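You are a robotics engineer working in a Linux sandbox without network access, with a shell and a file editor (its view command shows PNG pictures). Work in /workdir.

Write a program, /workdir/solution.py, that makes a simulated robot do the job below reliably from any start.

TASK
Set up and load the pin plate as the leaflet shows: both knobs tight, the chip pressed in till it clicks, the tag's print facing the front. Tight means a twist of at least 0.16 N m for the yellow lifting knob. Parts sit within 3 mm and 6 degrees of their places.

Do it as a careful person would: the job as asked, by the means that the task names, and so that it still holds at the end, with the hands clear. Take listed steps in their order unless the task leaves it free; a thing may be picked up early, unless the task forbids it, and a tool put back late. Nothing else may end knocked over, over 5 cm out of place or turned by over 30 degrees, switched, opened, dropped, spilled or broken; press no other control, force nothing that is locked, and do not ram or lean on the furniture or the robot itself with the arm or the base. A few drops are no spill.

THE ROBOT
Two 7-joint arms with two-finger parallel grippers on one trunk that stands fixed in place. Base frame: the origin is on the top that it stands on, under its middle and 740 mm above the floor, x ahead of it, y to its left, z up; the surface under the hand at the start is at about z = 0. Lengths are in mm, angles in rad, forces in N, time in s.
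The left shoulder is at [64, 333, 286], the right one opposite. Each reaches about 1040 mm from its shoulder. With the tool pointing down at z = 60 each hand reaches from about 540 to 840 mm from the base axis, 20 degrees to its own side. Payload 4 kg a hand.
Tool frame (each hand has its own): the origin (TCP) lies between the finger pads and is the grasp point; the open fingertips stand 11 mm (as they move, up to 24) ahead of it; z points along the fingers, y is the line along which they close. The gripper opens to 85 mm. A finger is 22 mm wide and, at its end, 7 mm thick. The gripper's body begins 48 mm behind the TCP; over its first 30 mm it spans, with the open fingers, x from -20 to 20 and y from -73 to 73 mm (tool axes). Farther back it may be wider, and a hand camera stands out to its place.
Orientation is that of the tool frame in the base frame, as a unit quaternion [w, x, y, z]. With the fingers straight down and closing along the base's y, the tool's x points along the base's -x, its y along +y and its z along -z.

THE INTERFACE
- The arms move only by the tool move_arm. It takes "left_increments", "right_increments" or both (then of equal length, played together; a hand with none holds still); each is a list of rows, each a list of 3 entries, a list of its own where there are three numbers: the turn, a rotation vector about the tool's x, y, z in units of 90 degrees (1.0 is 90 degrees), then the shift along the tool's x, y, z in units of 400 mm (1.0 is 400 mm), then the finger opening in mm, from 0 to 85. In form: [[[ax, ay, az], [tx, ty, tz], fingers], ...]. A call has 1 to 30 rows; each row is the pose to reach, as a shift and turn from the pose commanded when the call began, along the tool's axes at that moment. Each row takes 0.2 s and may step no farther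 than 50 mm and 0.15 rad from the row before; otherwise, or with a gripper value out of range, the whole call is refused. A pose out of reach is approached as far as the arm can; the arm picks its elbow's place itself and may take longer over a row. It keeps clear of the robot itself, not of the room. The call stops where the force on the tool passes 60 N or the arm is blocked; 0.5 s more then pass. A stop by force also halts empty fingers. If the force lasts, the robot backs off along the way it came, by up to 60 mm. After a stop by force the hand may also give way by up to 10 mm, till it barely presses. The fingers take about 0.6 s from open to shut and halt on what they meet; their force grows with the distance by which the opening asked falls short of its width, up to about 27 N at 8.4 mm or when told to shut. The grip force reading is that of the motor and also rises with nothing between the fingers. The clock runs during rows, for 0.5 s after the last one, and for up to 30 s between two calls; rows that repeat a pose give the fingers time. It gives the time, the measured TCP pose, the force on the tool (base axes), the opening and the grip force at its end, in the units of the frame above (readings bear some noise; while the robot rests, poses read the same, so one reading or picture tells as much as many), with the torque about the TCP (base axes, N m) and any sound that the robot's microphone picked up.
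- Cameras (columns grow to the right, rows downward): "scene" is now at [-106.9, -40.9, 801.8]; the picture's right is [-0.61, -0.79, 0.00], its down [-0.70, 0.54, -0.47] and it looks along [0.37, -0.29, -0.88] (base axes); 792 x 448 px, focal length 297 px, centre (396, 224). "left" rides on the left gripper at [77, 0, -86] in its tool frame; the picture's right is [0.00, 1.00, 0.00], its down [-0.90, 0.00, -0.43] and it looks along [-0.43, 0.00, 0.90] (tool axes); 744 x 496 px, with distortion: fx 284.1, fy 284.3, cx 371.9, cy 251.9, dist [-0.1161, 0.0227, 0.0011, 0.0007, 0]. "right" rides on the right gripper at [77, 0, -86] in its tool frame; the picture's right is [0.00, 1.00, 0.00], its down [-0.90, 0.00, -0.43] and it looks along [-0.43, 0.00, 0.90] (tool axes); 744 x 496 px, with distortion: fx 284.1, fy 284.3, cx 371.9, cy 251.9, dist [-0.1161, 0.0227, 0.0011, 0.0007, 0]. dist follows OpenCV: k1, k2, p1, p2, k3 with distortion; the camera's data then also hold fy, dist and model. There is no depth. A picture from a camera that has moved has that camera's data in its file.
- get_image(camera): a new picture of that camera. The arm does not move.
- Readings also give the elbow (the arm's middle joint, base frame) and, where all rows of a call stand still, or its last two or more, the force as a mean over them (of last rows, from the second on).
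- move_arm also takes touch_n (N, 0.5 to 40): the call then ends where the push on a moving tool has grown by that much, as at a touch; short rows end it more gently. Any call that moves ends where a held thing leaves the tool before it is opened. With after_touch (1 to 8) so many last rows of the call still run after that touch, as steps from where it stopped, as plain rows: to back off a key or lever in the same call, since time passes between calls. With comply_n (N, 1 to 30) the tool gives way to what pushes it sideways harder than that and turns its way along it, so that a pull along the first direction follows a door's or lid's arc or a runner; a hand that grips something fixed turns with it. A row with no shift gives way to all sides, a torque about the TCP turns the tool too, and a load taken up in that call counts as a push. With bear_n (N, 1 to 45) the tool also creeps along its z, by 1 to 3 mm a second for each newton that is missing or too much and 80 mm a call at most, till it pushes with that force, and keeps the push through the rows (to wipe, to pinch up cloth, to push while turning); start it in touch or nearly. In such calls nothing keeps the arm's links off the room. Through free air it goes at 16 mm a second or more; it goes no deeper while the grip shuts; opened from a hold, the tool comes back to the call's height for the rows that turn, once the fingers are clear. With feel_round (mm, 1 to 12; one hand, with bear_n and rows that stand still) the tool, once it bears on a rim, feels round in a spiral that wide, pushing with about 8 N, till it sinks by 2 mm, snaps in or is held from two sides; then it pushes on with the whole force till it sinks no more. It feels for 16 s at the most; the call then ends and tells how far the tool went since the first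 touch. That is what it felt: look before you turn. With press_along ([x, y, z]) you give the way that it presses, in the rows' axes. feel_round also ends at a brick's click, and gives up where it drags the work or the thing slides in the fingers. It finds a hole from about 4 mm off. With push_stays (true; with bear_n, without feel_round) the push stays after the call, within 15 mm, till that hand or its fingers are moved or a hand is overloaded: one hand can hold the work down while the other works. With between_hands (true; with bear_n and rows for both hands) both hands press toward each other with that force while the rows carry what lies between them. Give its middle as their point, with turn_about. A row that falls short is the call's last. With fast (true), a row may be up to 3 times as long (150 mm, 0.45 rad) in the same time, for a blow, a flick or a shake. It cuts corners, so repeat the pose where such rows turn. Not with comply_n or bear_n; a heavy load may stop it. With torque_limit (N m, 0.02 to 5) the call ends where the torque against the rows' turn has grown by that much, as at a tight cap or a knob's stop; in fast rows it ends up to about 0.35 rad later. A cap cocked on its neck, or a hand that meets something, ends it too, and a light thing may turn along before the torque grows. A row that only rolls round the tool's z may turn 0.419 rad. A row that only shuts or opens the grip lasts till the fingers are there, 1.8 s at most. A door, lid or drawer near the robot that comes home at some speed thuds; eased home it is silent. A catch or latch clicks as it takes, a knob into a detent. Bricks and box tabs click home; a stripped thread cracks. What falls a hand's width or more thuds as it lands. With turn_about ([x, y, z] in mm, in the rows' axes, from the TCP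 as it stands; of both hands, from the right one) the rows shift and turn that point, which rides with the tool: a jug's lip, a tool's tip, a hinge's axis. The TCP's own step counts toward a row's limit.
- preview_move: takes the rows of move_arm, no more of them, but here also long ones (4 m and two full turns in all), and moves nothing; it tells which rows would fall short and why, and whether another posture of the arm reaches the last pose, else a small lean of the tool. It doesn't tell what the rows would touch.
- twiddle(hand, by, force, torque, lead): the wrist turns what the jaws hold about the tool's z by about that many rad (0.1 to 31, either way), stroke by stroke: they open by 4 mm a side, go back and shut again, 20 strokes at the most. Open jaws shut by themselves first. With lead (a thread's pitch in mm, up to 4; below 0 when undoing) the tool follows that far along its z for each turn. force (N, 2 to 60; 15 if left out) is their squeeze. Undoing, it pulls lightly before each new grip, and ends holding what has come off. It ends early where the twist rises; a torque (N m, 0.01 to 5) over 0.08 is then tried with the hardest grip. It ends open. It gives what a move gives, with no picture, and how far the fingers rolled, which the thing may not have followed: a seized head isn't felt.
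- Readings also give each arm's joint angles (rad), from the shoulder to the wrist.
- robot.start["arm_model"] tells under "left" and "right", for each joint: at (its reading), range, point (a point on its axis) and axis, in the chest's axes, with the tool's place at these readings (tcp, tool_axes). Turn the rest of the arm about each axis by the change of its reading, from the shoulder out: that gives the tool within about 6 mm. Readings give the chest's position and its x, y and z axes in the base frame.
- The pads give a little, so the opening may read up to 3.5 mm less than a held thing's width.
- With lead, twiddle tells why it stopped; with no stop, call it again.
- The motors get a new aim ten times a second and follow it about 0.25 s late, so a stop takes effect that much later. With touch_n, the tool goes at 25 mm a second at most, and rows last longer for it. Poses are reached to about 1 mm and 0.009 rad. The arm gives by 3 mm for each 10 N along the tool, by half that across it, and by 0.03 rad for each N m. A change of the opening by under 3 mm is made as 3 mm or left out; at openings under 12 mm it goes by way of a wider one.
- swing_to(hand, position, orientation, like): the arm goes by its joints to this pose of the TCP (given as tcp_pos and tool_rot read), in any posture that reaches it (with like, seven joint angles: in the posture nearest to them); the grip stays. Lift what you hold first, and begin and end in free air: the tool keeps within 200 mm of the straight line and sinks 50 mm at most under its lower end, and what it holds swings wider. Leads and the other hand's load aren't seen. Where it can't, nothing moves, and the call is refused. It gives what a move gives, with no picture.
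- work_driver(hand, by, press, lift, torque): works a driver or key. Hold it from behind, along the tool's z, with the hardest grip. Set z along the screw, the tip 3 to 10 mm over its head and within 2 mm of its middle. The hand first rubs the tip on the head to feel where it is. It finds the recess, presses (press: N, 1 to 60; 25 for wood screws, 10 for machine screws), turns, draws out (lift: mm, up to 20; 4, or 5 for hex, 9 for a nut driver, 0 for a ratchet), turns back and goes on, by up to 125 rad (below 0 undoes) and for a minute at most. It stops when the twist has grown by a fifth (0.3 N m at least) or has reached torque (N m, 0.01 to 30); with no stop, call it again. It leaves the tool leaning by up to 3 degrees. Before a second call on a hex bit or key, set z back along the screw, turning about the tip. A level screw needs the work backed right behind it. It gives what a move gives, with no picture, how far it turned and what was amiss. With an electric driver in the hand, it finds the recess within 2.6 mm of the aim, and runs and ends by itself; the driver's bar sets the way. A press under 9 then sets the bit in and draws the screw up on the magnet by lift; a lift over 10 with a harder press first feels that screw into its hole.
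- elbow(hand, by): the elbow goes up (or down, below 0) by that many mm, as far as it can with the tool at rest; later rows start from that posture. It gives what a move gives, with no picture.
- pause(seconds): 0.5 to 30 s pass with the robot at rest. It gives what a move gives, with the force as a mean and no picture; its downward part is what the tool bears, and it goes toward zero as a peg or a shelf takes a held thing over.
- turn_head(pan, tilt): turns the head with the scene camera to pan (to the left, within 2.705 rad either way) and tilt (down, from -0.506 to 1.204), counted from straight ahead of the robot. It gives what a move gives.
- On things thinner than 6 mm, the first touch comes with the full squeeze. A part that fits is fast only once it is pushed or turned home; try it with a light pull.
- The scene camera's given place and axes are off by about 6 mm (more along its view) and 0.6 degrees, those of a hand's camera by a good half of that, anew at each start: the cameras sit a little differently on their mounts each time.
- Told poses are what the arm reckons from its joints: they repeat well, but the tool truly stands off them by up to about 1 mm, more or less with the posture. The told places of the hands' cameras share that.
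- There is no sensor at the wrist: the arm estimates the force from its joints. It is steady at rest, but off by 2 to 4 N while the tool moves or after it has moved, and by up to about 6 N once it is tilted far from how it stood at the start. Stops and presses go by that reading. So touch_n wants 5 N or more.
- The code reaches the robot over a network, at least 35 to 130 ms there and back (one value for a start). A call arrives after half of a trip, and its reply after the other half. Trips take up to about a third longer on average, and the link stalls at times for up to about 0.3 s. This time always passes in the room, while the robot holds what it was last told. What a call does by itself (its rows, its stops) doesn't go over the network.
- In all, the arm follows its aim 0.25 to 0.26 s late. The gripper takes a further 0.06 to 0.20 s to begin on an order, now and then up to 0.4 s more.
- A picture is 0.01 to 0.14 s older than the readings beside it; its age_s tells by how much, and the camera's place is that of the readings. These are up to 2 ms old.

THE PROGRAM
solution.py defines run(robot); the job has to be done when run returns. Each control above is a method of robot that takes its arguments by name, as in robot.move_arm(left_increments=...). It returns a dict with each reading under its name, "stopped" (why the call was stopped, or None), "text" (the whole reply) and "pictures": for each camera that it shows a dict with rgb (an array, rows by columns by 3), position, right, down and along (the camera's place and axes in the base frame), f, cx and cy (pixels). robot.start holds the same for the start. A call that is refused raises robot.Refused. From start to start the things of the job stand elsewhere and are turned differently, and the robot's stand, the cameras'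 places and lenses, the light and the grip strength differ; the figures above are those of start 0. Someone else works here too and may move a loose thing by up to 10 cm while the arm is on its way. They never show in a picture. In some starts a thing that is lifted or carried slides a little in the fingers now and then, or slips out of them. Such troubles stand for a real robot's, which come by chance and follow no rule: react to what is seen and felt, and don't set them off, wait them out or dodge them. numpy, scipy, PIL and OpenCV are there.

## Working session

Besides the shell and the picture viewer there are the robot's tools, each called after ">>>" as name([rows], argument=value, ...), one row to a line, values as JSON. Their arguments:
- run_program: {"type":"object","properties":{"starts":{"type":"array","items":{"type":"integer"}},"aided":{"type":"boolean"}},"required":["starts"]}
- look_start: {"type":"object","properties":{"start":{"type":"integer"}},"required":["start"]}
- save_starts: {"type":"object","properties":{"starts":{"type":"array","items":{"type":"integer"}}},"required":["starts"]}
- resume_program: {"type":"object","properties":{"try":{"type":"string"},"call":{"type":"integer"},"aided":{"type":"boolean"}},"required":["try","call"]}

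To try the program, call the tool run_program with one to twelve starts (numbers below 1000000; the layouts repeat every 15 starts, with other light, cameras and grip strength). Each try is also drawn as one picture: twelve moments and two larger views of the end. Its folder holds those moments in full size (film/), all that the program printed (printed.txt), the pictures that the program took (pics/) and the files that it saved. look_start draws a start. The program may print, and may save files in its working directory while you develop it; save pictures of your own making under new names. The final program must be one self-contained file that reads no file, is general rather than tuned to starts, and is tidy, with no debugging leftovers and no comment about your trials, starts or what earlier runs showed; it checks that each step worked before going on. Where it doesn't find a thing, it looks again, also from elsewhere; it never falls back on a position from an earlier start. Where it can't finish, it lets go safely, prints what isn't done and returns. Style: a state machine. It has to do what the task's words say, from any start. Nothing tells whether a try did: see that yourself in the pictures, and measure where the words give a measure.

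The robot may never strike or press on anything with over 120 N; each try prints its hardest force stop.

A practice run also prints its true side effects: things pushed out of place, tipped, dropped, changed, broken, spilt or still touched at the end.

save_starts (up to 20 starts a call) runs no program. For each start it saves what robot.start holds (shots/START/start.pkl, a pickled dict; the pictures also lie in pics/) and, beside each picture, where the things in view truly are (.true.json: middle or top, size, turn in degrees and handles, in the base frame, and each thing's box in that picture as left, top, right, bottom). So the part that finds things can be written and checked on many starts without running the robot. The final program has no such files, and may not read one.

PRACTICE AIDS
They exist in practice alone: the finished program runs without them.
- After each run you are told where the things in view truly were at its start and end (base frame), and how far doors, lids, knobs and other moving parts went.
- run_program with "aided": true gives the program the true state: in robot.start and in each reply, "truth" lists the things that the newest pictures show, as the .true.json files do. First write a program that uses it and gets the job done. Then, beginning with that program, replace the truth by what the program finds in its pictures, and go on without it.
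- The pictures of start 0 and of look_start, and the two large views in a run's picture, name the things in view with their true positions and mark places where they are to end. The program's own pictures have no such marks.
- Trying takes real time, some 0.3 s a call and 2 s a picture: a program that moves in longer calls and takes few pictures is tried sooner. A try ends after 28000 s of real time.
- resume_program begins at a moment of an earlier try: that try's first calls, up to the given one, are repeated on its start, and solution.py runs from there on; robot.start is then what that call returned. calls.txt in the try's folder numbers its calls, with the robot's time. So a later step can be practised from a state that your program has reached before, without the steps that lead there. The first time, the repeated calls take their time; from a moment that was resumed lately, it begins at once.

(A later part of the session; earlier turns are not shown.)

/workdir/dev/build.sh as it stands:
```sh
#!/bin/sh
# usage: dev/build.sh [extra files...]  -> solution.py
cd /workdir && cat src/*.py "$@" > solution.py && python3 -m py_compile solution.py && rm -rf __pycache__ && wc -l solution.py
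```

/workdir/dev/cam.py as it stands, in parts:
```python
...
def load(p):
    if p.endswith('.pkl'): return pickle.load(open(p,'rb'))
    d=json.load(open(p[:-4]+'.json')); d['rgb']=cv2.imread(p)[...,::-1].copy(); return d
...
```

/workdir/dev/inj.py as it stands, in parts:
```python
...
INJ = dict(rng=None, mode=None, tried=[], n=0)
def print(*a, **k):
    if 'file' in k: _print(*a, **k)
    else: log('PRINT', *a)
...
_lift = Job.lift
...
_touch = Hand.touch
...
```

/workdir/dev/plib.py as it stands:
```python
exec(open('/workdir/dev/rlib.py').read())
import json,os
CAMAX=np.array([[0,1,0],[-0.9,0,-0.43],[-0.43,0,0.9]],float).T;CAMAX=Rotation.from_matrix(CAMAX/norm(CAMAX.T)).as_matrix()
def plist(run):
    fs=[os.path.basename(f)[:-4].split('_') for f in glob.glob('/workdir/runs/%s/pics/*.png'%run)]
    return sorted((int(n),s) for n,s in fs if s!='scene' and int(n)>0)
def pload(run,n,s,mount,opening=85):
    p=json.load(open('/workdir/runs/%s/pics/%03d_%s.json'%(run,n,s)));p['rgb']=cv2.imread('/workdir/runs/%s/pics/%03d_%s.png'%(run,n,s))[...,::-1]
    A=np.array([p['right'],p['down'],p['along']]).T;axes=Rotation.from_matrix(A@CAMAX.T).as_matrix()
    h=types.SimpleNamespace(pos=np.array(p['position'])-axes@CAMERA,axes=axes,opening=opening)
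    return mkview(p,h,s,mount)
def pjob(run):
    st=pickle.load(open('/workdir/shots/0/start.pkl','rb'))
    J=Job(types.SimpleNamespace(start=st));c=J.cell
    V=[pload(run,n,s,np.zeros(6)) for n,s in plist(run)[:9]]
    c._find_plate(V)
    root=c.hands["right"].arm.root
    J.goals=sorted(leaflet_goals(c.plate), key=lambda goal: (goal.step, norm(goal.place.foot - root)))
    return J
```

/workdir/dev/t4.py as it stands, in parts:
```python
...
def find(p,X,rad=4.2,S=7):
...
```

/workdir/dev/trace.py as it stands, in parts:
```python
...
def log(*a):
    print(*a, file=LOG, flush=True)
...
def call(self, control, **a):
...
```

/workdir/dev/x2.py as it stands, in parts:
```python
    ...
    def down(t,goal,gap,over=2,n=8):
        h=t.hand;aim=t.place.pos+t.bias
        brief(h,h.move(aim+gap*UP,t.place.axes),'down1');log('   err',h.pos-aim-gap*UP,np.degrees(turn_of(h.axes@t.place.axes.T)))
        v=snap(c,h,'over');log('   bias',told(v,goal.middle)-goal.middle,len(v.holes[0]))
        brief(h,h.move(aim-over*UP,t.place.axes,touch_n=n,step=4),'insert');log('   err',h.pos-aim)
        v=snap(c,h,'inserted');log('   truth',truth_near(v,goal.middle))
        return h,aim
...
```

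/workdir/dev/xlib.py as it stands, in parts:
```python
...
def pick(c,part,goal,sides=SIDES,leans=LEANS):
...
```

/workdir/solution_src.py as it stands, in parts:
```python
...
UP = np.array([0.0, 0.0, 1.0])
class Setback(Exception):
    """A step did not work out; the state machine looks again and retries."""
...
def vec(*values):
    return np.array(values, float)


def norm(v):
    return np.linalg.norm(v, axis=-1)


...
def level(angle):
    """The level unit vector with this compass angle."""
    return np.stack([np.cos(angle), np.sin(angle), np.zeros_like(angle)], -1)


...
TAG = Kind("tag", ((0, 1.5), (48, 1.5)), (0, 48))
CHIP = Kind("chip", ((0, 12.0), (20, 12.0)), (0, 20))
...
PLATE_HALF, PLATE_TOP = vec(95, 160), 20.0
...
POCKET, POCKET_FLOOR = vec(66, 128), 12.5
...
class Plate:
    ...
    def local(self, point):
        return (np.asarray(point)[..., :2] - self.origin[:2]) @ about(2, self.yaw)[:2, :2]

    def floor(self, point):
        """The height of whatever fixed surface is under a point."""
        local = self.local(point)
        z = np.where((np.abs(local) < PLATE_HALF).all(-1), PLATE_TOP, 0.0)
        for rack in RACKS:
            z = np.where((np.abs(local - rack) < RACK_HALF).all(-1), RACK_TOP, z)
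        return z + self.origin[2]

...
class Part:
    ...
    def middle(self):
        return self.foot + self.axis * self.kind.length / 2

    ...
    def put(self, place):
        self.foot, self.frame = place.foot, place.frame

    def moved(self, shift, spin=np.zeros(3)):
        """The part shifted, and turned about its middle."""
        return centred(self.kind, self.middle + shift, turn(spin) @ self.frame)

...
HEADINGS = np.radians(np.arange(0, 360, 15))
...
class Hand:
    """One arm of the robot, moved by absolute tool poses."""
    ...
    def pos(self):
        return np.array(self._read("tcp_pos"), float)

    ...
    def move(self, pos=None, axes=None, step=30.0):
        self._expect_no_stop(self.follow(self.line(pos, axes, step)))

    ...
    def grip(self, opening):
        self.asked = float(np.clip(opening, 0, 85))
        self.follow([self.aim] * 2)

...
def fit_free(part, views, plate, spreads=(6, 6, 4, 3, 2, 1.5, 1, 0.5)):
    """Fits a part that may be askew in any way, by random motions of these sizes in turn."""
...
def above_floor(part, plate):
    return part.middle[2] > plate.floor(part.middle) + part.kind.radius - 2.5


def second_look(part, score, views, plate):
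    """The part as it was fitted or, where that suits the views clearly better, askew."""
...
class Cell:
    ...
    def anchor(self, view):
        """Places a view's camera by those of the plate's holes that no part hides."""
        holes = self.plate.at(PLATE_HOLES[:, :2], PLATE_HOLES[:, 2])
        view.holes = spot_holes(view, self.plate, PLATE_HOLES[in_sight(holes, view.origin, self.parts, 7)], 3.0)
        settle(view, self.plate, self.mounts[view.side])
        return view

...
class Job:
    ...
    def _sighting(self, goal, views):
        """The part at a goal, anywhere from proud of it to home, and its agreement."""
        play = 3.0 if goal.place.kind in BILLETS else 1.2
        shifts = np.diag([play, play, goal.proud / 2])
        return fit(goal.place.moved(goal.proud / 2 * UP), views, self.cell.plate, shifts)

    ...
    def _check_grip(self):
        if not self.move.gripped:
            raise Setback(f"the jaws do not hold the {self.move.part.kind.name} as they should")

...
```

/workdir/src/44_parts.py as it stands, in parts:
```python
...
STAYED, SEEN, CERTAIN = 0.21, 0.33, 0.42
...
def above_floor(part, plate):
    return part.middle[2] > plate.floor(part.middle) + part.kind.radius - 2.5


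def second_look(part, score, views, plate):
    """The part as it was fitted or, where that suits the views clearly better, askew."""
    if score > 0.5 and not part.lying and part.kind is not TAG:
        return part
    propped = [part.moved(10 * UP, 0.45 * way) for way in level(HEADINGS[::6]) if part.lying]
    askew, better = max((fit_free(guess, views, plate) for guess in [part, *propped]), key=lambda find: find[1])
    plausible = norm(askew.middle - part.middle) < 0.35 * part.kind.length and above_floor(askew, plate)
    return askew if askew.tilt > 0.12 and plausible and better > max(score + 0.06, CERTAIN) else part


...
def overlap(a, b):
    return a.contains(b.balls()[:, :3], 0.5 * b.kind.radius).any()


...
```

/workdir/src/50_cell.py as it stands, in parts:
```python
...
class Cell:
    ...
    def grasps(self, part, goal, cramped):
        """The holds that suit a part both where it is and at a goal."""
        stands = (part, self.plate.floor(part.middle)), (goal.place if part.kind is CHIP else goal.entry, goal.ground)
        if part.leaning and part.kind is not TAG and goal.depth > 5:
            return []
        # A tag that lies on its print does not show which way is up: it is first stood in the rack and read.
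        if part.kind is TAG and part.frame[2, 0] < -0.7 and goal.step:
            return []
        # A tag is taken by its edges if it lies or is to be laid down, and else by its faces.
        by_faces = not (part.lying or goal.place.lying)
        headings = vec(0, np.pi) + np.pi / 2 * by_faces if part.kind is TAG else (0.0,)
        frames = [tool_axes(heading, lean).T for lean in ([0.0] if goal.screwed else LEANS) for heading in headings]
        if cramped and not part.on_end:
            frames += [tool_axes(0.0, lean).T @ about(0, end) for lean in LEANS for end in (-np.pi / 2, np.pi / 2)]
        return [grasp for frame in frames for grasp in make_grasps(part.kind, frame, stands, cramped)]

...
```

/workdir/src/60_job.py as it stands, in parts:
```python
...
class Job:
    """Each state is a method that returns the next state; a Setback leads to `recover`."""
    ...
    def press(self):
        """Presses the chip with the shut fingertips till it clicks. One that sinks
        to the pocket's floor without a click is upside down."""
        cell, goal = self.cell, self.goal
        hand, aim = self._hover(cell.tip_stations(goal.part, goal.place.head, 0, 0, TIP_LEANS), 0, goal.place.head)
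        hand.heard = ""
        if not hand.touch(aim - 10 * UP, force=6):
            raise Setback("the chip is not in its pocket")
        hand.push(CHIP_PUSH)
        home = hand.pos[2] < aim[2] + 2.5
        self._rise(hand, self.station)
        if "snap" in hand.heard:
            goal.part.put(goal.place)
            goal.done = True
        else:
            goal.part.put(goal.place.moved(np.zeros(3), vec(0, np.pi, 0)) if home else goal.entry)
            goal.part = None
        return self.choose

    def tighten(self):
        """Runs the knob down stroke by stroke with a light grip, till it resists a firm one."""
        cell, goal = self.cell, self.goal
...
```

View /workdir/pics/t95.png

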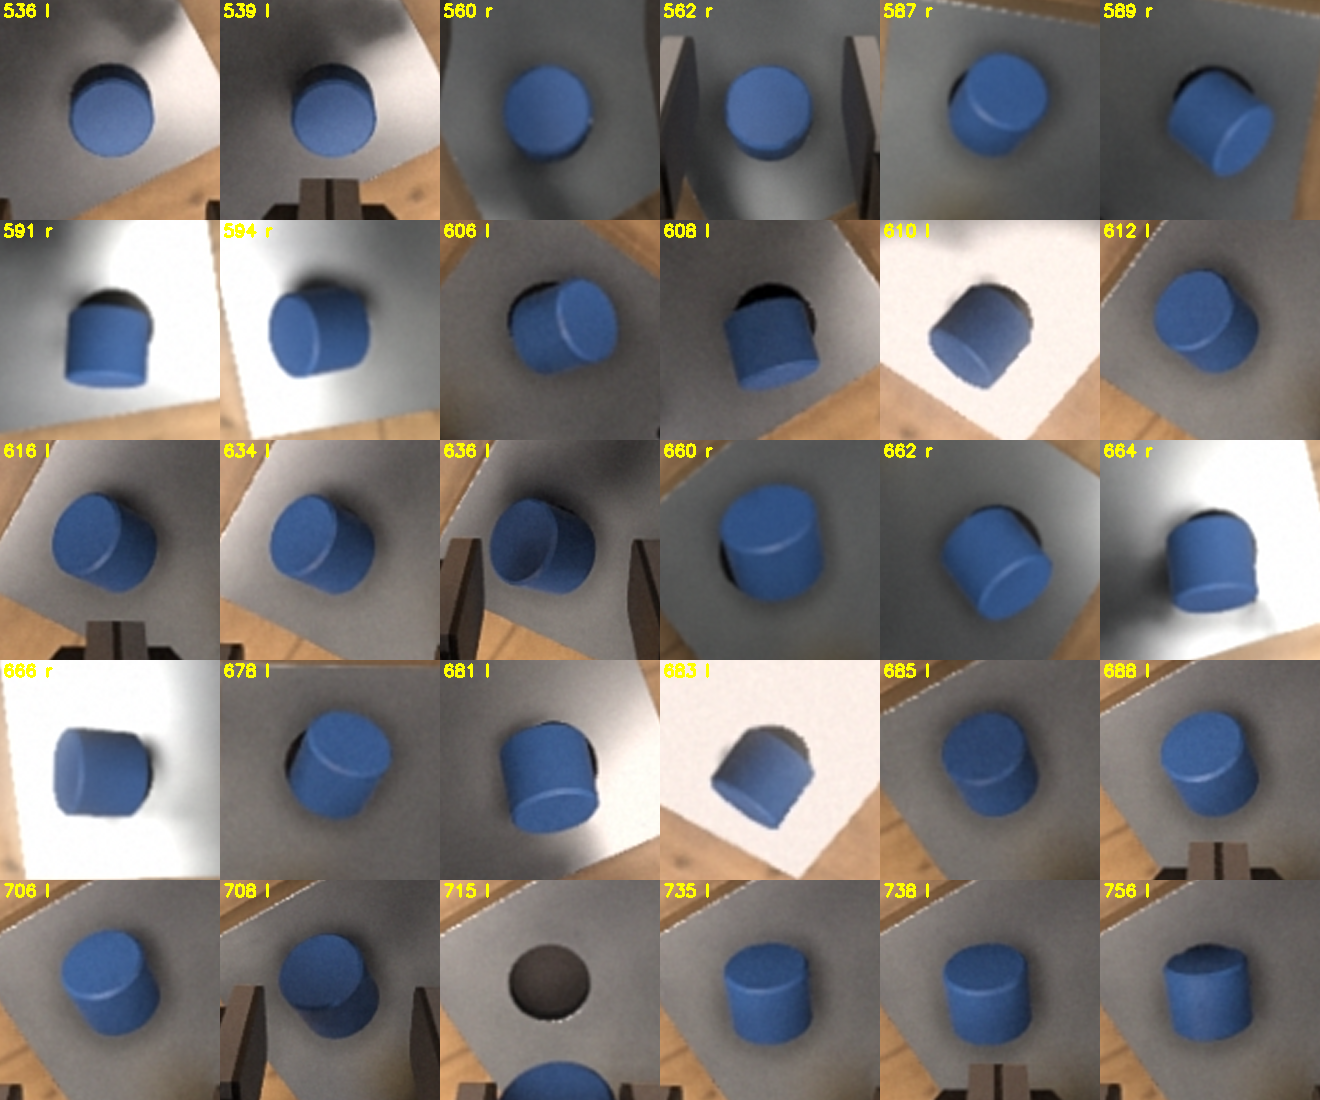

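```bash
cd /workdir; cat > dev/t96.py <<'EOF'
exec(open('/workdir/dev/plib.py').read())
run='044_start135';J=pjob(run);c=J.cell
P=plist(run)
for lo,hi in ((572,612),(643,685)):
    V=[c.anchor(pload(run,k,s,c.mounts[s])) for k,s in P if lo<=k<=hi]
    g=next(g for g in J.goals if g.place.kind is CHIP)
    part,score=J._sighting(g,V);print(len(V),'sighting',part.middle-g.place.middle,score)
    a,b=fit_free(part,V,c.plate);print(' free',a.middle,a.middle-part.middle,np.degrees(a.tilt),a.axis,b,above_floor(a,c.plate),a.span)
    r=second_look(part,score,V,c.plate);print(' second',r.middle,np.degrees(r.tilt))
EOF
OPENBLAS_NUM_THREADS=1 python3 dev/t96.py; cat src/46_bench.py
```

```text
17 sighting [ 0.63 -1.36 -0.19] 0.338087063106449
 free [ 265.8  -263.39   17.03] [ 0.47  0.75 -4.66] 17.202309312198235 [-0.29 -0.03  0.96] 0.3517944905499001 False [ 3.93 30.13]
 second [ 265.33 -264.14   21.69] 0.0
17 sighting [-0.   -1.26 -0.08] 0.34734962676487163
 free [ 263.25 -263.56   17.81] [-1.45  0.48 -3.99] 0.0 [0. 0. 1.] 0.3701411104480877 False [ 7.81 27.81]
 second [ 264.7  -264.04   21.8 ] 0.0
# ------------------------------------------------ the bench and the leaflet

MAP_STEP = 2.0
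LEAFLET_LEAN, LEAFLET_LENGTH = np.radians(27), 320.0


def wooden(red, blue, light):
    return (np.abs(red) < 0.09) & (np.abs(blue) < 0.14) & (light > -0.8)


def leaflet_box(edge, yaw, half_width):
    """The leaflet as a box that leans back from the middle of its lower edge."""
    axes = about(2, yaw) @ about(1, -LEAFLET_LEAN)
    return edge + axes @ vec(-70, 0, LEAFLET_LENGTH / 2), (70, half_width, LEAFLET_LENGTH / 2), axes


class Bench:
    """A map of the bench top: where a part may be, where it is bare, and where the leaflet stands."""

    def __init__(self, views, plate, columns):
        self.points = grid(*WORK_AREA, MAP_STEP, plate.origin[2])
        wood = share(views, plate, self.points, wooden)
        top = np.zeros(wood.shape, np.uint8)
        solid = cv2.erode((wood > 0.4).astype(np.uint8), np.ones((3, 3), np.uint8))
        cv2.fillConvexPoly(top, cv2.convexHull(cv2.findNonZero(solid)), 1)
        self.open = top > 0
        for column in columns:
            self.open &= norm(self.points[..., :2] - column[:2]) > 48
        self.leaflet = self._find_leaflet(wood > 0.15)
        if self.leaflet:
            edge, yaw, half_width = self.leaflet
            local = (self.points - edge) @ about(2, yaw)
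            self.open &= (local[..., 0] > 0) | (np.abs(local[..., 1]) > half_width)
        bare = np.pad((wood > 0.4) & self.open & (plate.floor(self.points) == plate.origin[2]), 1).astype(np.uint8)
        self.room = MAP_STEP * cv2.distanceTransform(cv2.medianBlur(bare, 5) * np.pad(top, 1), cv2.DIST_L2, 5)[1:-1, 1:-1]

    def _find_leaflet(self, wood):
        """The longest straight border with wood before it and none behind: its middle, yaw and half length."""
        middle = self.points[0, wood.shape[1] // 2]
        best = 200.0, None
        for yaw in np.radians(np.arange(-20, 20.5, 0.5)):
            strip = middle + grid((0, -600), (220, 600), MAP_STEP, 0.0) @ about(2, yaw).T
            cells = np.moveaxis((strip[..., :2] - WORK_AREA[0]) / MAP_STEP, -1, 0)
            seen = map_coordinates(wood.astype(np.float32), cells, order=1, cval=1.0)
            border = (seen[4:] - seen[:-4]) * (cells[0, :-4] > 0)
            row = border.sum(-1).argmax()
            if MAP_STEP * border[row].sum() > best[0]:
                runs, _ = label(cv2.blur(seen[max(row - 3, 0)][None], (5, 1))[0] < 0.5)
                along = strip[row + 2, runs == np.bincount(runs, border[row] * (runs > 0)).argmax()]
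                best = MAP_STEP * border[row].sum(), (along.mean(0), yaw, norm(along[-1] - along[0]) / 2 + 8)
        return best[1]

    def bare_spots(self, parts):
        """Roomy places, well apart, to set a part down on."""
        room = self.room.copy()
        for part in parts:
            room = np.minimum(room, norm(self.points[..., :2] - part.middle[:2]) - part.kind.length / 2).astype(np.float32)
        spots = []
        while room.max() > 38:
            i, j = np.unravel_index(room.argmax(), room.shape)
            cv2.circle(room, (int(j), int(i)), int(70 / MAP_STEP), 0, -1)
            spots.append(self.points[i, j])
        return spots
```

```bash
cd /workdir; cat >> dev/t96.py <<'EOF'
    t0=time.process_time()
    for k,way in enumerate(level(HEADINGS[::6])):
        a,b=fit_free(part.moved(10*UP,0.45*way),V,c.plate);print('  propped',a.middle-g.place.middle,np.degrees(a.tilt),a.axis,'%.2f'%b,above_floor(a,c.plate),a.span)
        a,b=fit_free(part.moved(4*UP,0.45*way),V,c.plate);print('  propped4',a.middle-g.place.middle,np.degrees(a.tilt),a.axis,'%.2f'%b,above_floor(a,c.plate),a.span)
    print(time.process_time()-t0)
EOF
OPENBLAS_NUM_THREADS=1 python3 dev/t96.py; grep -h "sighting chip" runs/03[5-8]_start*/log.txt | awk '{for(i=1;i<=NF;i++) if($i=="score") print $(i+1)}' | sort -n | uniq -c | tr '\n' ';'
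```

```text
17 sighting [ 0.63 -1.36 -0.19] 0.338087063106449
 free [ 265.8  -263.39   17.03] [ 0.47  0.75 -4.66] 17.202309312198235 [-0.29 -0.03  0.96] 0.3517944905499001 False [ 3.93 30.13]
 second [ 265.33 -264.14   21.69] 0.0
  propped [ 3.45 -1.98  2.2 ] 17.3871840169244 [-0.3  -0.04  0.95] 0.36 False [10.95 37.21]
  propped4 [ 0.73 -0.32 -4.78] 14.99664465004291 [-0.25 -0.06  0.97] 0.36 False [ 4.34 29.87]
  propped [ 2.71 -2.12  5.19] 37.29544463026369 [ 0.77 -0.18  0.61] 0.59 False [11.47 42.68]
  propped4 [ 2.62 -2.18  5.23] 37.106011479683254 [ 0.77 -0.19  0.6 ] 0.59 False [11.5  42.71]
  propped [ 2.78 -3.14  3.3 ] 19.689845121607636 [-0.26  0.21  0.94] 0.38 False [11.72 38.64]
  propped4 [ 2.78 -2.96  3.12] 20.058488315995785 [-0.23  0.26  0.94] 0.37 False [11.49 38.51]
  propped [ 2.9  -3.17  3.2 ] 21.776350876932746 [-0.3   0.22  0.93] 0.37 False [11.34 38.82]
  propped4 [ 3.47 -2.34  2.48] 18.98216338435592 [-0.33  0.01  0.95] 0.37 False [11.   37.72]
1.2196143199999998
17 sighting [-0.   -1.26 -0.08] 0.34734962676487163
 free [ 263.25 -263.56   17.81] [-1.45  0.48 -3.99] 0.0 [0. 0. 1.] 0.3701411104480877 False [ 7.81 27.81]
 second [ 264.7  -264.04   21.8 ] 0.0
  propped [-0.17 -0.91 -2.87] 0.0 [0. 0. 1.] 0.37 False [ 9. 29.]
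  propped4 [ 0.22 -0.82 -2.83] 12.59021777521266 [-0.19 -0.1   0.98] 0.36 False [ 6.67 31.42]
  propped [ 1.85 -2.21  5.08] 32.394017697699276 [ 0.83 -0.15  0.54] 0.60 False [11.47 42.45]
  propped4 [ 1.8  -2.16  4.71] 32.82946663900095 [ 0.82 -0.16  0.54] 0.60 False [11.08 42.09]
  propped [ 2.26 -3.07  3.58] 21.81430542835176 [-0.19  0.32  0.93] 0.40 False [11.72 39.2 ]
  propped4 [ 2.09 -3.04  3.78] 22.878748802605102 [-0.2   0.33  0.92] 0.41 False [11.78 39.54]
  propped [ 1.68 -2.13  2.2 ] 32.9094575876365 [-0.54  0.06  0.84] 0.42 False [ 9.16 38.99]
  propped4 [ 1.64 -2.15  2.05] 34.37277920135071 [-0.56  0.09  0.83] 0.41 False [ 8.9  38.96]
1.2371290929999992
      2 0.20;      3 0.21;      3 0.22;      1 0.23;      2 0.24;      1 0.25;      6 0.26;     12 0.27;      9 0.28;     12 0.29;     14 0.30;      3 0.31;      1 0.36;      1 0.38;      1 0.50;      3 0.51;      4 0.52;      2 0.53;      2 0.54;      3 0.55;      1 0.56;      5 0.57;      5 0.58;     13 0.59;     18 0.60;     17 0.61;     16 0.62;      5 0.63;      5 0.64;      3 0.65;      2 0.67;
```

```bash
cd /workdir; python3 - <<'EOF'
def sub(f,old,new):
    s=open(f).read();assert s.count(old)==1,(f,old);open(f,'w').write(s.replace(old,new))
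sub('src/44_parts.py',"""    return part.middle[2] > plate.floor(part.middle) + part.kind.radius - 2.5
""","""    sunk = (PLATE_TOP - POCKET_FLOOR) * (norm(plate.local(part.middle) - POCKET) < CHIP.radius)
    return part.middle[2] > plate.floor(part.middle) - sunk + part.kind.radius - 2.5
""")
sub('src/44_parts.py',"""    propped = [part.moved(10 * UP, 0.45 * way) for way in level(HEADINGS[::6]) if part.lying]
    askew, better = max((fit_free(guess, views, plate) for guess in [part, *propped]), key=lambda find: find[1])
    plausible = norm(askew.middle - part.middle) < 0.35 * part.kind.length and above_floor(askew, plate)
    return askew if askew.tilt > 0.12 and plausible and better > max(score + 0.06, CERTAIN) else part
""","""    guesses = [part] + [part.moved(10 * UP, 0.45 * way) for way in level(HEADINGS[::6]) if part.lying]
    # The chip is so stubby that it fills much the same place however it has tumbled.
    guesses += [part.moved(3 * UP, 0.9 * way) for way in level(HEADINGS[::3]) if part.kind is CHIP]
    askew, better = max((fit_free(guess, views, plate) for guess in guesses), key=lambda find: find[1])
    plausible = norm(askew.middle - part.middle) < max(0.35 * part.kind.length, 10) and above_floor(askew, plate)
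    return askew if askew.tilt > 0.12 and plausible and better > max(score + 0.06, CERTAIN) else part
""")
sub('src/50_cell.py',"""        if part.leaning and part.kind is not TAG and goal.depth > 5:
            return []
""","""        # What leans, or has to come out of the very place again, is first set down, so that it stands square.
        if (part.leaning and part.kind is not TAG and goal.depth > 5) or (goal.proud and overlap(goal.place, part)):
            return []
""")
sub('src/60_job.py',"""        \"\"\"Presses the chip with the shut fingertips till it clicks. One that sinks
        to the pocket's floor without a click is upside down.\"\"\"
""","""        \"\"\"Presses the chip with the shut fingertips till it clicks. One that sinks to the pocket's floor
        without a click is upside down. One that stays high is looked at, and else taken out.\"\"\"
""")
sub('src/60_job.py',"""            goal.done = True
        else:
            goal.part.put(goal.place.moved(np.zeros(3), vec(0, np.pi, 0)) if home else goal.entry)
            goal.part = None
        return self.choose
""","""            goal.done = True
        elif home or self.fruitless:
            goal.part.put(goal.place.moved(np.zeros(3), vec(0, np.pi, 0)) if home else goal.entry)
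            goal.part = None
        else:
            raise Setback("the chip does not click in")
        return self.choose
""")
EOF
sed -i '/t0=time.process_time()/,$d' dev/t96.py; OPENBLAS_NUM_THREADS=1 python3 dev/t96.py
cat > /tmp/res.py <<'EOF'

def run(robot):
    st = pickle.load(open('/workdir/shots/0/start.pkl', 'rb'))
    st.update(robot.pause(seconds=0.5))
    try: robot.start = st
    except Exception: robot.start.update(st)
    J = Job(robot); J.fruitless = 1
    J.run()
EOF
dev/build.sh dev/trace.py /tmp/res.py; sed -n 512,528p runs/044_start135/calls.txt | tr '\n' ';'
```

```text
17 sighting [ 0.63 -1.36 -0.19] 0.338087063106449
 free [ 265.8  -263.39   17.03] [ 0.47  0.75 -4.66] 17.202309312198235 [-0.29 -0.03  0.96] 0.3517944905499001 False [ 3.93 30.13]
 second [ 267.4  -265.02   27.07] 37.12811623646547
17 sighting [-0.   -1.26 -0.08] 0.34734962676487163
 free [ 263.25 -263.56   17.81] [-1.45  0.48 -3.99] 0.0 [0. 0. 1.] 0.3701411104480877 False [ 7.81 27.81]
 second [ 266.54 -264.91   26.83] 32.52130056801802
2245 solution.py
512 884.0 s get_image;513 885.1 s move_arm;514 885.2 s get_image;515 886.0 s move_arm;516 887.6 s move_arm;517 888.8 s move_arm;518 890.0 s move_arm;519 890.9 s move_arm;520 891.9 s move_arm;521 893.1 s move_arm;522 894.3 s move_arm;523 895.9 s move_arm;524 898.2 s swing_to;525 900.5 s swing_to;526 900.6 s get_image;527 903.6 s swing_to;528 903.7 s get_image;
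```

>>> resume_program(try="044_start135", call=523, aided=true)

```text
start 135: the program ran to its end; ended at 1721 s after 435 calls; force stops 0; side effects: none; picture: runs/045_start135/film.png
truly, at the start (base frame, mm): nest pin middle [286.0, -668.0, 25.0], turned 90.0 degrees; nest pin middle [286.0, -632.0, 25.0], turned 90.0 degrees; nest pin middle [250.0, -668.0, 25.0], turned 90.0 degrees; nest pin middle [286.0, -148.0, 25.0], turned 90.0 degrees; nest pin middle [286.0, -112.0, 25.0], turned 90.0 degrees; nest pin middle [250.0, -148.0, 25.0], turned 90.0 degrees; nest pin middle [250.0, -632.0, 25.0], turned 90.0 degrees; nest pin middle [214.0, -668.0, 25.0], turned 90.0 degrees; nest pin middle [214.0, -632.0, 25.0], turned 90.0 degrees; nest pin middle [250.0, -112.0, 25.0], turned 90.0 degrees; nest pin middle [214.0, -148.0, 25.0], turned 90.0 degrees; nest pin middle [214.0, -112.0, 25.0], turned 90.0 degrees; brass billet middle [343.0, -739.0, 30.0], turned 109.0 degrees; aluminium billet middle [286.0, 40.0, 30.0], turned -28.0 degrees; aluminium billet middle [-38.0, -703.0, 30.0], turned 36.0 degrees; brass billet middle [344.0, -316.0, 30.0], turned 36.0 degrees
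truly, at the end (base frame, mm): nest pin middle [165.0, -318.0, 29.0], turned 43.0 degrees; nest pin middle [131.0, -338.0, 29.0], turned 60.0 degrees; nest pin middle [140.0, -417.0, 29.0], turned 45.0 degrees; nest pin middle [275.0, -338.0, 29.0], turned 105.0 degrees; nest pin middle [223.0, -442.0, 29.0], turned 92.0 degrees; nest pin middle [231.0, -313.0, 29.0], turned 90.0 degrees; nest pin middle [165.0, -358.0, 29.0], turned 15.0 degrees; nest pin middle [139.0, -467.0, 29.0], turned 105.0 degrees; nest pin middle [183.0, -442.0, 29.0], turned 60.0 degrees; nest pin middle [232.0, -363.0, 29.0], turned 135.0 degrees; nest pin middle [257.0, -422.0, 29.0], turned 90.0 degrees; nest pin middle [257.0, -462.0, 29.0], turned 18.0 degrees; brass billet middle [245.0, -442.0, 50.0], turned 139.0 degrees; aluminium billet middle [245.0, -338.0, 50.0], turned -13.0 degrees; aluminium billet middle [152.0, -442.0, 50.0], turned 81.0 degrees; brass billet middle [153.0, -340.0, 50.0], turned 5.0 degrees
A knob is tight: it holds against 0.53 N m.
fetch: the chip is not where it was
A knob is tight: it holds against 0.52 N m.
The pin plate is set up and loaded.
```

```bash
cd /workdir; grep -E "^(FETCH|PRINT|PRESS|SURVEY|TIGHTEN|DRAG)|snap|sighted" runs/045_start135/log.txt | cut -c1-230 | head -50
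```

```text
SURVEY
TIGHTEN
PRINT A knob is tight: it holds against 0.53 N m.
FETCH chip [ 267.3 -265.1   25.6]L->[218.  -16.   11.2] RELAY lying left c1.0 open36 pick(l-1 h63) place(l11 h90) foot[10. -0. 21.]
  sighted [ 267.28 -265.06   25.62] moved [0. 0. 0.] score 0.25 []
PRINT fetch: the chip is not where it was
SURVEY
FETCH chip [ 267.1 -264.9   27. ]U->[154.  -60.    9.2] RELAY left c2.4 open36 pick(l4 h-14) place(l56 h-165) foot[-14.  -0.  25.]
  sighted [ 268.02 -264.81   27.02] moved [0.97 0.11 0.  ] score 0.57 []
  sighted [ 267.84 -264.69   27.02] moved [-0.18  0.11  0.  ] score 0.57 []
FETCH chip [151.5 -60.4   9.2]->[ 264.2 -262.8   21.7] left c1.5 open36 pick(l22 h180) place(l22 h-150) foot[-14.  -0.  34.]
  sighted [151.95 -59.91   9.19] moved [0.45 0.5  0.  ] score 0.59 [('blue data chip', [153.0, -60.0, 10.0], 180, 71.0)]
  sighted [151.68 -59.99   9.19] moved [-0.27 -0.08  0.  ] score 0.61 [('blue data chip', [153.0, -60.0, 10.0], 180, 71.0)]
PRESS
FETCH chip [ 264.2 -262.8   21.7]U->[154.  -60.   11.2] RELAY lying left c3.6 open36 pick(l56 h-135) place(l-34 h-90) foot[-2. -0. 20.]
  sighted [ 264.56 -262.97   21.69] moved [ 0.33 -0.19  0.  ] score 0.57 []
  sighted [ 264.31 -262.81   21.69] moved [-0.25  0.15  0.  ] score 0.55 []
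FETCH chip [153.2 -62.4  11.2]L->[ 264.2 -262.8   21.7] right c5.2 open36 pick(l34 h-90) place(l-56 h30) foot[19. -0. 31.]
  sighted [153.76 -61.21  11.19] moved [0.58 1.16 0.  ] score 0.56 [('blue data chip', [154.0, -62.0, 12.0], 90, -180.0)]
  sighted [153.6  -60.88  11.19] moved [-0.16  0.32  0.  ] score 0.59 [('blue data chip', [154.0, -62.0, 12.0], 90, -180.0)]
    191 t1301 move_ r 1  pos [ 278.6 -255.7   47.5] F [-1.1  0.5 10.1] T [-0.1   0.1  -0.01] op 23.9 gf 26.0 q   heard: snap
FETCH knob [  48.8 -654.1   14.2]->[ 197.9 -520.7   34.2] right c3.0 open41 pick(l0 h-90) place(l0 h-15) foot[ 0. -0. 27.]
  sighted [  48.32 -653.42   14.19] moved [-0.47  0.69  0.  ] score 0.45 [('yellow lifting knob', [50.0, -654.0, 15.0], 0, -2.0)]
  sighted [  48.4  -653.18   14.19] moved [0.08 0.24 0.  ] score 0.46 [('yellow lifting knob', [50.0, -654.0, 15.0], 0, -2.0)]
TIGHTEN
PRINT A knob is tight: it holds against 0.52 N m.
SURVEY
FETCH brass billet [ 342.  -316.6   29.2]->[ 152.1 -338.7   49.2] left c3.0 open44 pick(l-22 h45) place(l-22 h15) foot[20. -0. 55.]
  sighted [ 343.86 -315.7    29.19] moved [1.84 0.87 0.  ] score 0.49 [('brass billet', [344.0, -316.0, 30.0], 0, 36.0)]
  sighted [ 343.93 -315.49   29.19] moved [0.07 0.21 0.  ] score 0.53 [('brass billet', [344.0, -316.0, 30.0], 0, 36.0)]
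FETCH aluminium billet [ -38.2 -704.    29.2]->[ 152.  -442.7   49.2] right c2.9 open56 pick(l-22 h-105) place(l-22 h-60) foot[22. -0. 53.]
  sighted [ -39.66 -702.64   29.19] moved [-1.41  1.33  0.  ] score 0.56 [('aluminium billet', [-38.0, -703.0, 30.0], 0, 36.0)]
  sighted [ -39.69 -702.36   29.19] moved [-0.03  0.27  0.  ] score 0.57 [('aluminium billet', [-38.0, -703.0, 30.0], 0, 36.0)]
FETCH aluminium billet [284.7  38.3  29.2]->[ 244.1 -338.8   49.2] left c2.7 open56 pick(l11 h-135) place(l11 h-120) foot[-13.  -0.  55.]
  sighted [285.32  39.21  29.19] moved [0.66 0.94 0.  ] score 0.45 [('aluminium billet', [286.0, 40.0, 30.0], 0, -28.0)]
  sighted [285.03  39.22  29.19] moved [-0.29  0.01  0.  ] score 0.47 [('aluminium billet', [286.0, 40.0, 30.0], 0, -28.0)]
FETCH brass billet [ 341.3 -738.7   29.2]->[ 244.  -442.8   49.2] right c2.4 open44 pick(l-11 h-90) place(l-11 h-60) foot[10. -0. 57.]
  sighted [ 341.43 -737.91   29.19] moved [0.14 0.74 0.  ] score 0.55 [('brass billet', [343.0, -739.0, 30.0], 0, 109.0)]
  sighted [ 341.62 -737.87   29.19] moved [0.2  0.04 0.  ] score 0.59 [('brass billet', [343.0, -739.0, 30.0], 0, 109.0)]
SURVEY
PRINT The pin plate is set up and loaded.
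```

```bash
cd /workdir; cat dev/pverify.py; OPENBLAS_NUM_THREADS=1 python3 dev/pverify.py 044 2>&1 | cut -c1-220 | tail -30; cat dev/inj2.py | head -40
```

```text
exec(open('/workdir/dev/plib.py').read())
rows=[];tops=[]
for d in sorted(glob.glob('/workdir/runs/%s_start*'%sys.argv[1]),key=lambda d:int(d.split('start')[1])):
    run=d.split('/')[-1];J=pjob(run);c=J.cell;L=plist(run)
    c.parts=[g.place for g in J.goals]
    V=[c.anchor(pload(run,n,s,c.mounts[s])) for n,s in L[-9:]]
    out={};ims=[]
    for g in J.goals:
        others=[p for p in c.parts if p is not g.place]
        W=[v for v in V if in_sight(g.place.head,v.origin,others,3)] or V
        p,s=fit(g.place,W,c.plate,np.diag([3,3,4.]) if g.place.kind is not PIN else np.diag([1.5,1.5,4.]))
        e=p.middle-g.place.middle;k=g.place.kind
        out.setdefault(k.name[:3],[]).append((norm(e[:2]),e[2],s))
        if k is TAG: tilt=fit_free(p,W,c.plate)[0].tilt;let=lettering(g.place,W,c.plate)
        if k in (TAG,CHIP,KNOB):
            best=max(W,key=lambda v:(v.origin-g.place.middle)[0]/norm(v.origin-g.place.middle)**2*(v.sample(g.place.middle[None,None])[1][0,0]));im=crop(best,g.place.middle,36,160)
            ims.append(im[::-1,::-1] if k is TAG else im)
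    print(run,'tag tilt %.1f print %.2f'%(np.degrees(tilt),let),' '.join('%s xy%.1f z%+.1f..%+.1f s%.2f;'%(k,max(x[0] for x in v),min(x[1] for x in v),max(x[1] for x in v),min(x[2] for x in v)) for k,v in out.items()),flush=True)
    rows+=ims;t=crop(V[2],c.plate.at((0,0),30),185,400)[::-1,::-1].copy();cv2.putText(t,run[-3:],(5,25),0,0.8,(255,0,0),2);tops.append(t)
save('ver_parts.png',tile(rows,8));save('ver_tops.png',tile(tops,4))
044_start130 tag tilt 1.5 print 0.93 pin xy0.7 z-0.8..+0.4 s0.40; kno xy0.3 z-0.9..-0.1 s0.55; tag xy0.3 z-0.7..-0.7 s0.59; chi xy0.1 z+0.3..+0.3 s0.62; bra xy1.4 z-1.5..-1.1 s0.53; alu xy1.5 z-0.9..-0.8 s0.49;
044_start131 tag tilt 1.4 print 0.91 pin xy0.7 z-0.5..+0.2 s0.38; kno xy0.3 z-0.3..-0.1 s0.57; tag xy0.5 z-0.5..-0.5 s0.59; chi xy0.1 z+0.2..+0.2 s0.61; bra xy1.6 z-1.4..-0.8 s0.54; alu xy1.0 z-1.0..-0.9 s0.50;
044_start132 tag tilt 1.2 print 0.91 pin xy1.2 z-1.0..+0.2 s0.32; kno xy0.3 z-1.0..-0.7 s0.56; tag xy0.4 z-0.9..-0.9 s0.57; chi xy0.5 z+0.7..+0.7 s0.60; bra xy1.5 z-1.7..-1.2 s0.52; alu xy1.6 z-1.0..-1.0 s0.48;
044_start133 tag tilt 0.7 print 0.89 pin xy0.6 z-0.3..+0.5 s0.40; kno xy0.3 z-0.8..+0.1 s0.55; tag xy0.6 z-1.1..-1.1 s0.58; chi xy0.2 z+0.7..+0.7 s0.61; bra xy0.7 z-1.3..-0.8 s0.53; alu xy1.5 z-0.8..-0.8 s0.47;
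044_start134 tag tilt 2.0 print 0.88 pin xy1.2 z-1.4..+0.4 s0.35; kno xy0.3 z-0.3..-0.1 s0.55; tag xy0.3 z-0.5..-0.5 s0.52; chi xy0.2 z+0.2..+0.2 s0.57; bra xy1.3 z-1.8..-1.1 s0.50; alu xy1.3 z-1.0..-0.8 s0.50;
044_start135 tag tilt 21.1 print 0.00 pin xy3.0 z-5.7..+1.1 s0.45; kno xy1.5 z-0.8..+0.0 s0.00; tag xy3.3 z-1.2..-1.2 s0.61; chi xy3.8 z-4.1..-4.1 s0.49; bra xy3.5 z-4.5..-4.4 s0.13; alu xy4.5 z-3.3..-2.4 s0.13;
044_start136 tag tilt 1.0 print 0.91 pin xy1.3 z-1.6..+0.2 s0.33; kno xy0.2 z-0.9..-0.7 s0.54; chi xy0.2 z+0.2..+0.2 s0.59; tag xy0.6 z-0.7..-0.7 s0.59; bra xy1.2 z-1.9..-1.5 s0.49; alu xy1.3 z-0.8..-0.6 s0.47;
044_start137 tag tilt 0.4 print 0.93 pin xy0.9 z-0.8..+1.0 s0.40; kno xy0.3 z-0.8..-0.2 s0.58; tag xy0.4 z-0.9..-0.9 s0.57; chi xy0.1 z+0.6..+0.6 s0.61; bra xy1.0 z-1.4..-0.9 s0.52; alu xy1.2 z-1.0..-0.9 s0.50;
044_start138 tag tilt 0.3 print 0.91 pin xy0.6 z-1.0..+0.1 s0.33; kno xy0.3 z-0.4..+0.0 s0.54; tag xy0.5 z-0.7..-0.7 s0.59; chi xy0.3 z+0.2..+0.2 s0.59; bra xy1.4 z-1.4..-1.0 s0.53; alu xy1.1 z-1.0..-0.9 s0.47;
044_start139 tag tilt 0.7 print 0.89 pin xy0.9 z-0.8..+0.4 s0.30; kno xy0.3 z-0.8..+0.1 s0.56; tag xy0.6 z-0.4..-0.4 s0.56; chi xy0.1 z+0.7..+0.7 s0.61; bra xy1.1 z-1.2..-0.8 s0.54; alu xy1.3 z-0.8..-0.7 s0.50;
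044_start140 tag tilt 0.7 print 0.91 pin xy0.8 z-1.1..+0.0 s0.31; kno xy0.2 z-1.0..-0.3 s0.56; tag xy0.5 z-0.6..-0.6 s0.51; chi xy0.1 z+0.7..+0.7 s0.58; bra xy1.1 z-1.5..-1.1 s0.51; alu xy1.3 z-1.0..-0.8 s0.48;
044_start141 tag tilt 0.1 print 0.93 pin xy0.9 z-1.3..-0.0 s0.32; kno xy0.3 z-1.0..-0.1 s0.55; tag xy0.6 z-0.8..-0.8 s0.54; chi xy0.2 z+0.3..+0.3 s0.58; bra xy1.6 z-1.9..-0.9 s0.52; alu xy1.8 z-1.2..-0.9 s0.49;


# ======== development only: aims off on purpose, to practise the corrections
_goals = leaflet_goals
RNG = [None]
def leaflet_goals(plate):
    G = _goals(plate)
    for g in G:
        if g.place.kind is TAG: g.trim += RNG[0].choice([-1, 1]) * 1.3 * g.place.frame[:, 1]
        if g.place.kind in BILLETS and RNG[0].uniform() < 0.6:
            g.trim += 3.0 * level((g.place.kind is ALUMINIUM) * np.pi + RNG[0].integers(3) * 2 * np.pi / 3)
    return G
_release = Job.release
def release(self):
    log('  trim', self.move.goal.trim)
    if self.move.part.kind in BILLETS: self.move.goal.trim *= 0
    return _release(self)
Job.release = release
def run(robot):
    RNG[0] = np.random.default_rng(int(np.asarray(robot.start['pictures']['scene']['rgb'], np.int64).sum()))
    Job(robot).run()
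```

View /workdir/pics/ver_tops.png

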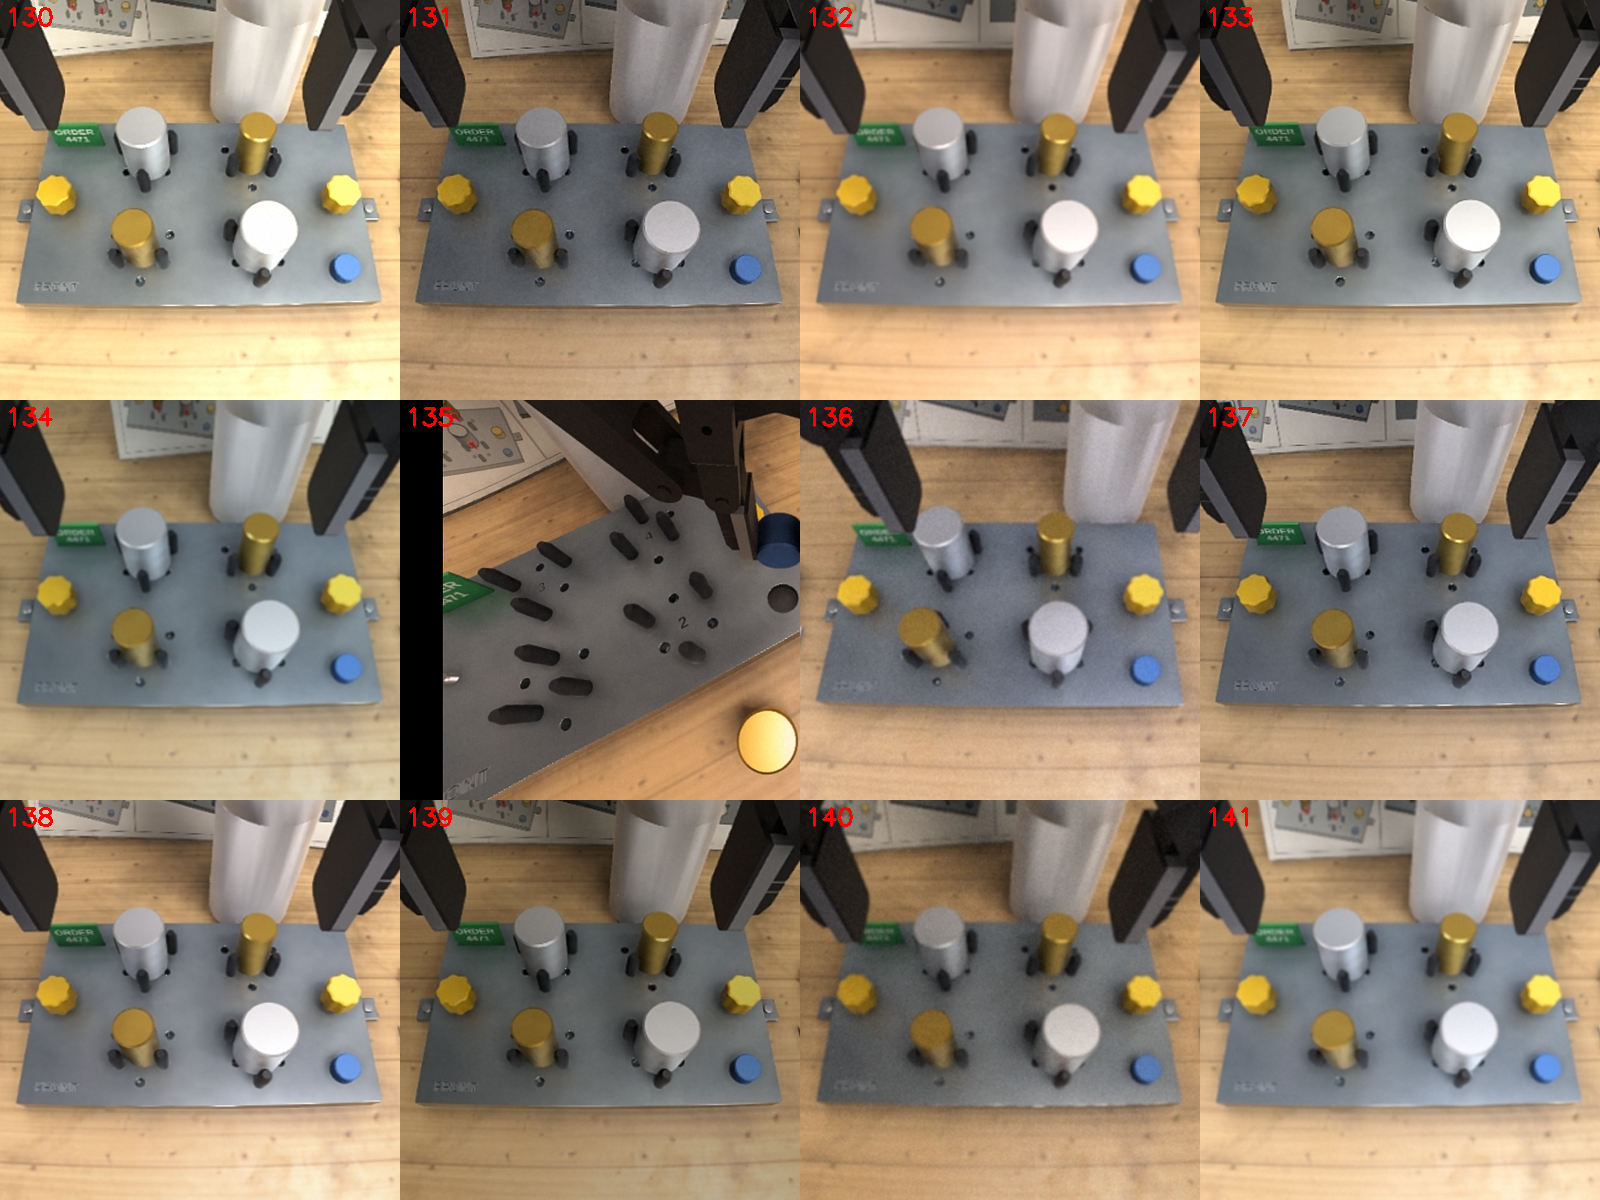

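```bash
cd /workdir; cat > dev/inj3.py <<'EOF'


# ======== development only: drops on any leg, also from low down
DROPS, CHANCE = 3, 0.6
MODES3 = ['lowlift', 'lowlift', 'lift', 'swing', 'lowdescent', 'lowdescent', 'descent']
def lift(self):
    t, rng = self.move, INJ['rng']; hand = t.pick.hand
    INJ['mode'] = None
    if t.part.kind in FIRST and INJ['n'] < DROPS and rng.uniform() < CHANCE:
        INJ['mode'] = str(rng.choice(MODES3)); INJ['what'] = (t.part.kind.name, INJ['mode'])
    if INJ['mode'] in ('lift', 'lowlift'):
        log('LIFT'); pos = hand.aim[0]
        if INJ['mode'] == 'lift':
            hand.move(pos + 16 * UP, step=6); hand.move(pos + rng.uniform(16, t.pick.rise) * UP); let_slip(hand)
        else:
            hand.move(pos + rng.uniform(4, 12) * UP, step=6); let_slip(hand, 3 * UP + np.r_[rng.normal(0, 0.8, 2), 0])
        hand.move(pos + t.pick.rise * UP); self._check_grip()
    return _lift(self)
Job.lift = lift
def let_slip(hand, vel=np.zeros(3)):
    w = hand.opening; pos, axes = hand.aim
    poses = [(pos + vel * k, axes) for k in range(1, 6)]
    rows = hand.rows(poses)
    for r in rows[2:]: r[2] = min(w + 5, 85)
    hand.call('move_arm', **{hand.side + '_increments': rows}); hand.aim = poses[-1]
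    INJ['mode'] = None; INJ['n'] += 1
    log('DROP', INJ['n'], INJ['what'], 'at', hand.pos)
    if hand.pos[2] < 100: hand.move(hand.aim[0] + (105 - hand.pos[2]) * UP, step=10)
    hand.grip(0)
    raise Setback('dropped on purpose')
def touch(self, pos, axes=None, force=8.0):
    if INJ['mode'] in ('descent', 'lowdescent') and self.asked == 0:
        rng = INJ['rng']
        if INJ['mode'] == 'descent': self.move(self.aim[0] + rng.uniform(0, 0.6) * (pos - self.aim[0]))
        else: self.move(pos + rng.uniform(24, 42) * UP + np.r_[rng.normal(0, 2, 2), 0])
        let_slip(self)
    return _touch(self, pos, axes, force)
Hand.touch = touch
EOF
cat > /tmp/opt.py <<'EOF'

FIRST, COUNT_FIRST = (CHIP,), 1
EOF
dev/build.sh dev/trace.py dev/inj.py dev/inj3.py /tmp/opt.py; python3 - <<'EOF'
import json,glob
for n in range(15):
    seen={}
    for f in glob.glob('/workdir/runs/0*_start*/log.txt'):
        s=int(f.split('start')[1].split('/')[0])
        if s%15==n:
            for l in open(f):
                if l.startswith('  TRUE blue'): seen[l.split('tilt')[1].split()[0]]=1;break
                if l.startswith('CHOOSE'): break
    print(n,list(seen),end='; ')
EOF
```

```text
2361 solution.py
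0 ['180']; 1 ['0']; 2 []; 3 ['180']; 4 []; 5 []; 6 []; 7 []; 8 ['0']; 9 []; 10 []; 11 []; 12 []; 13 []; 14 []; 
```

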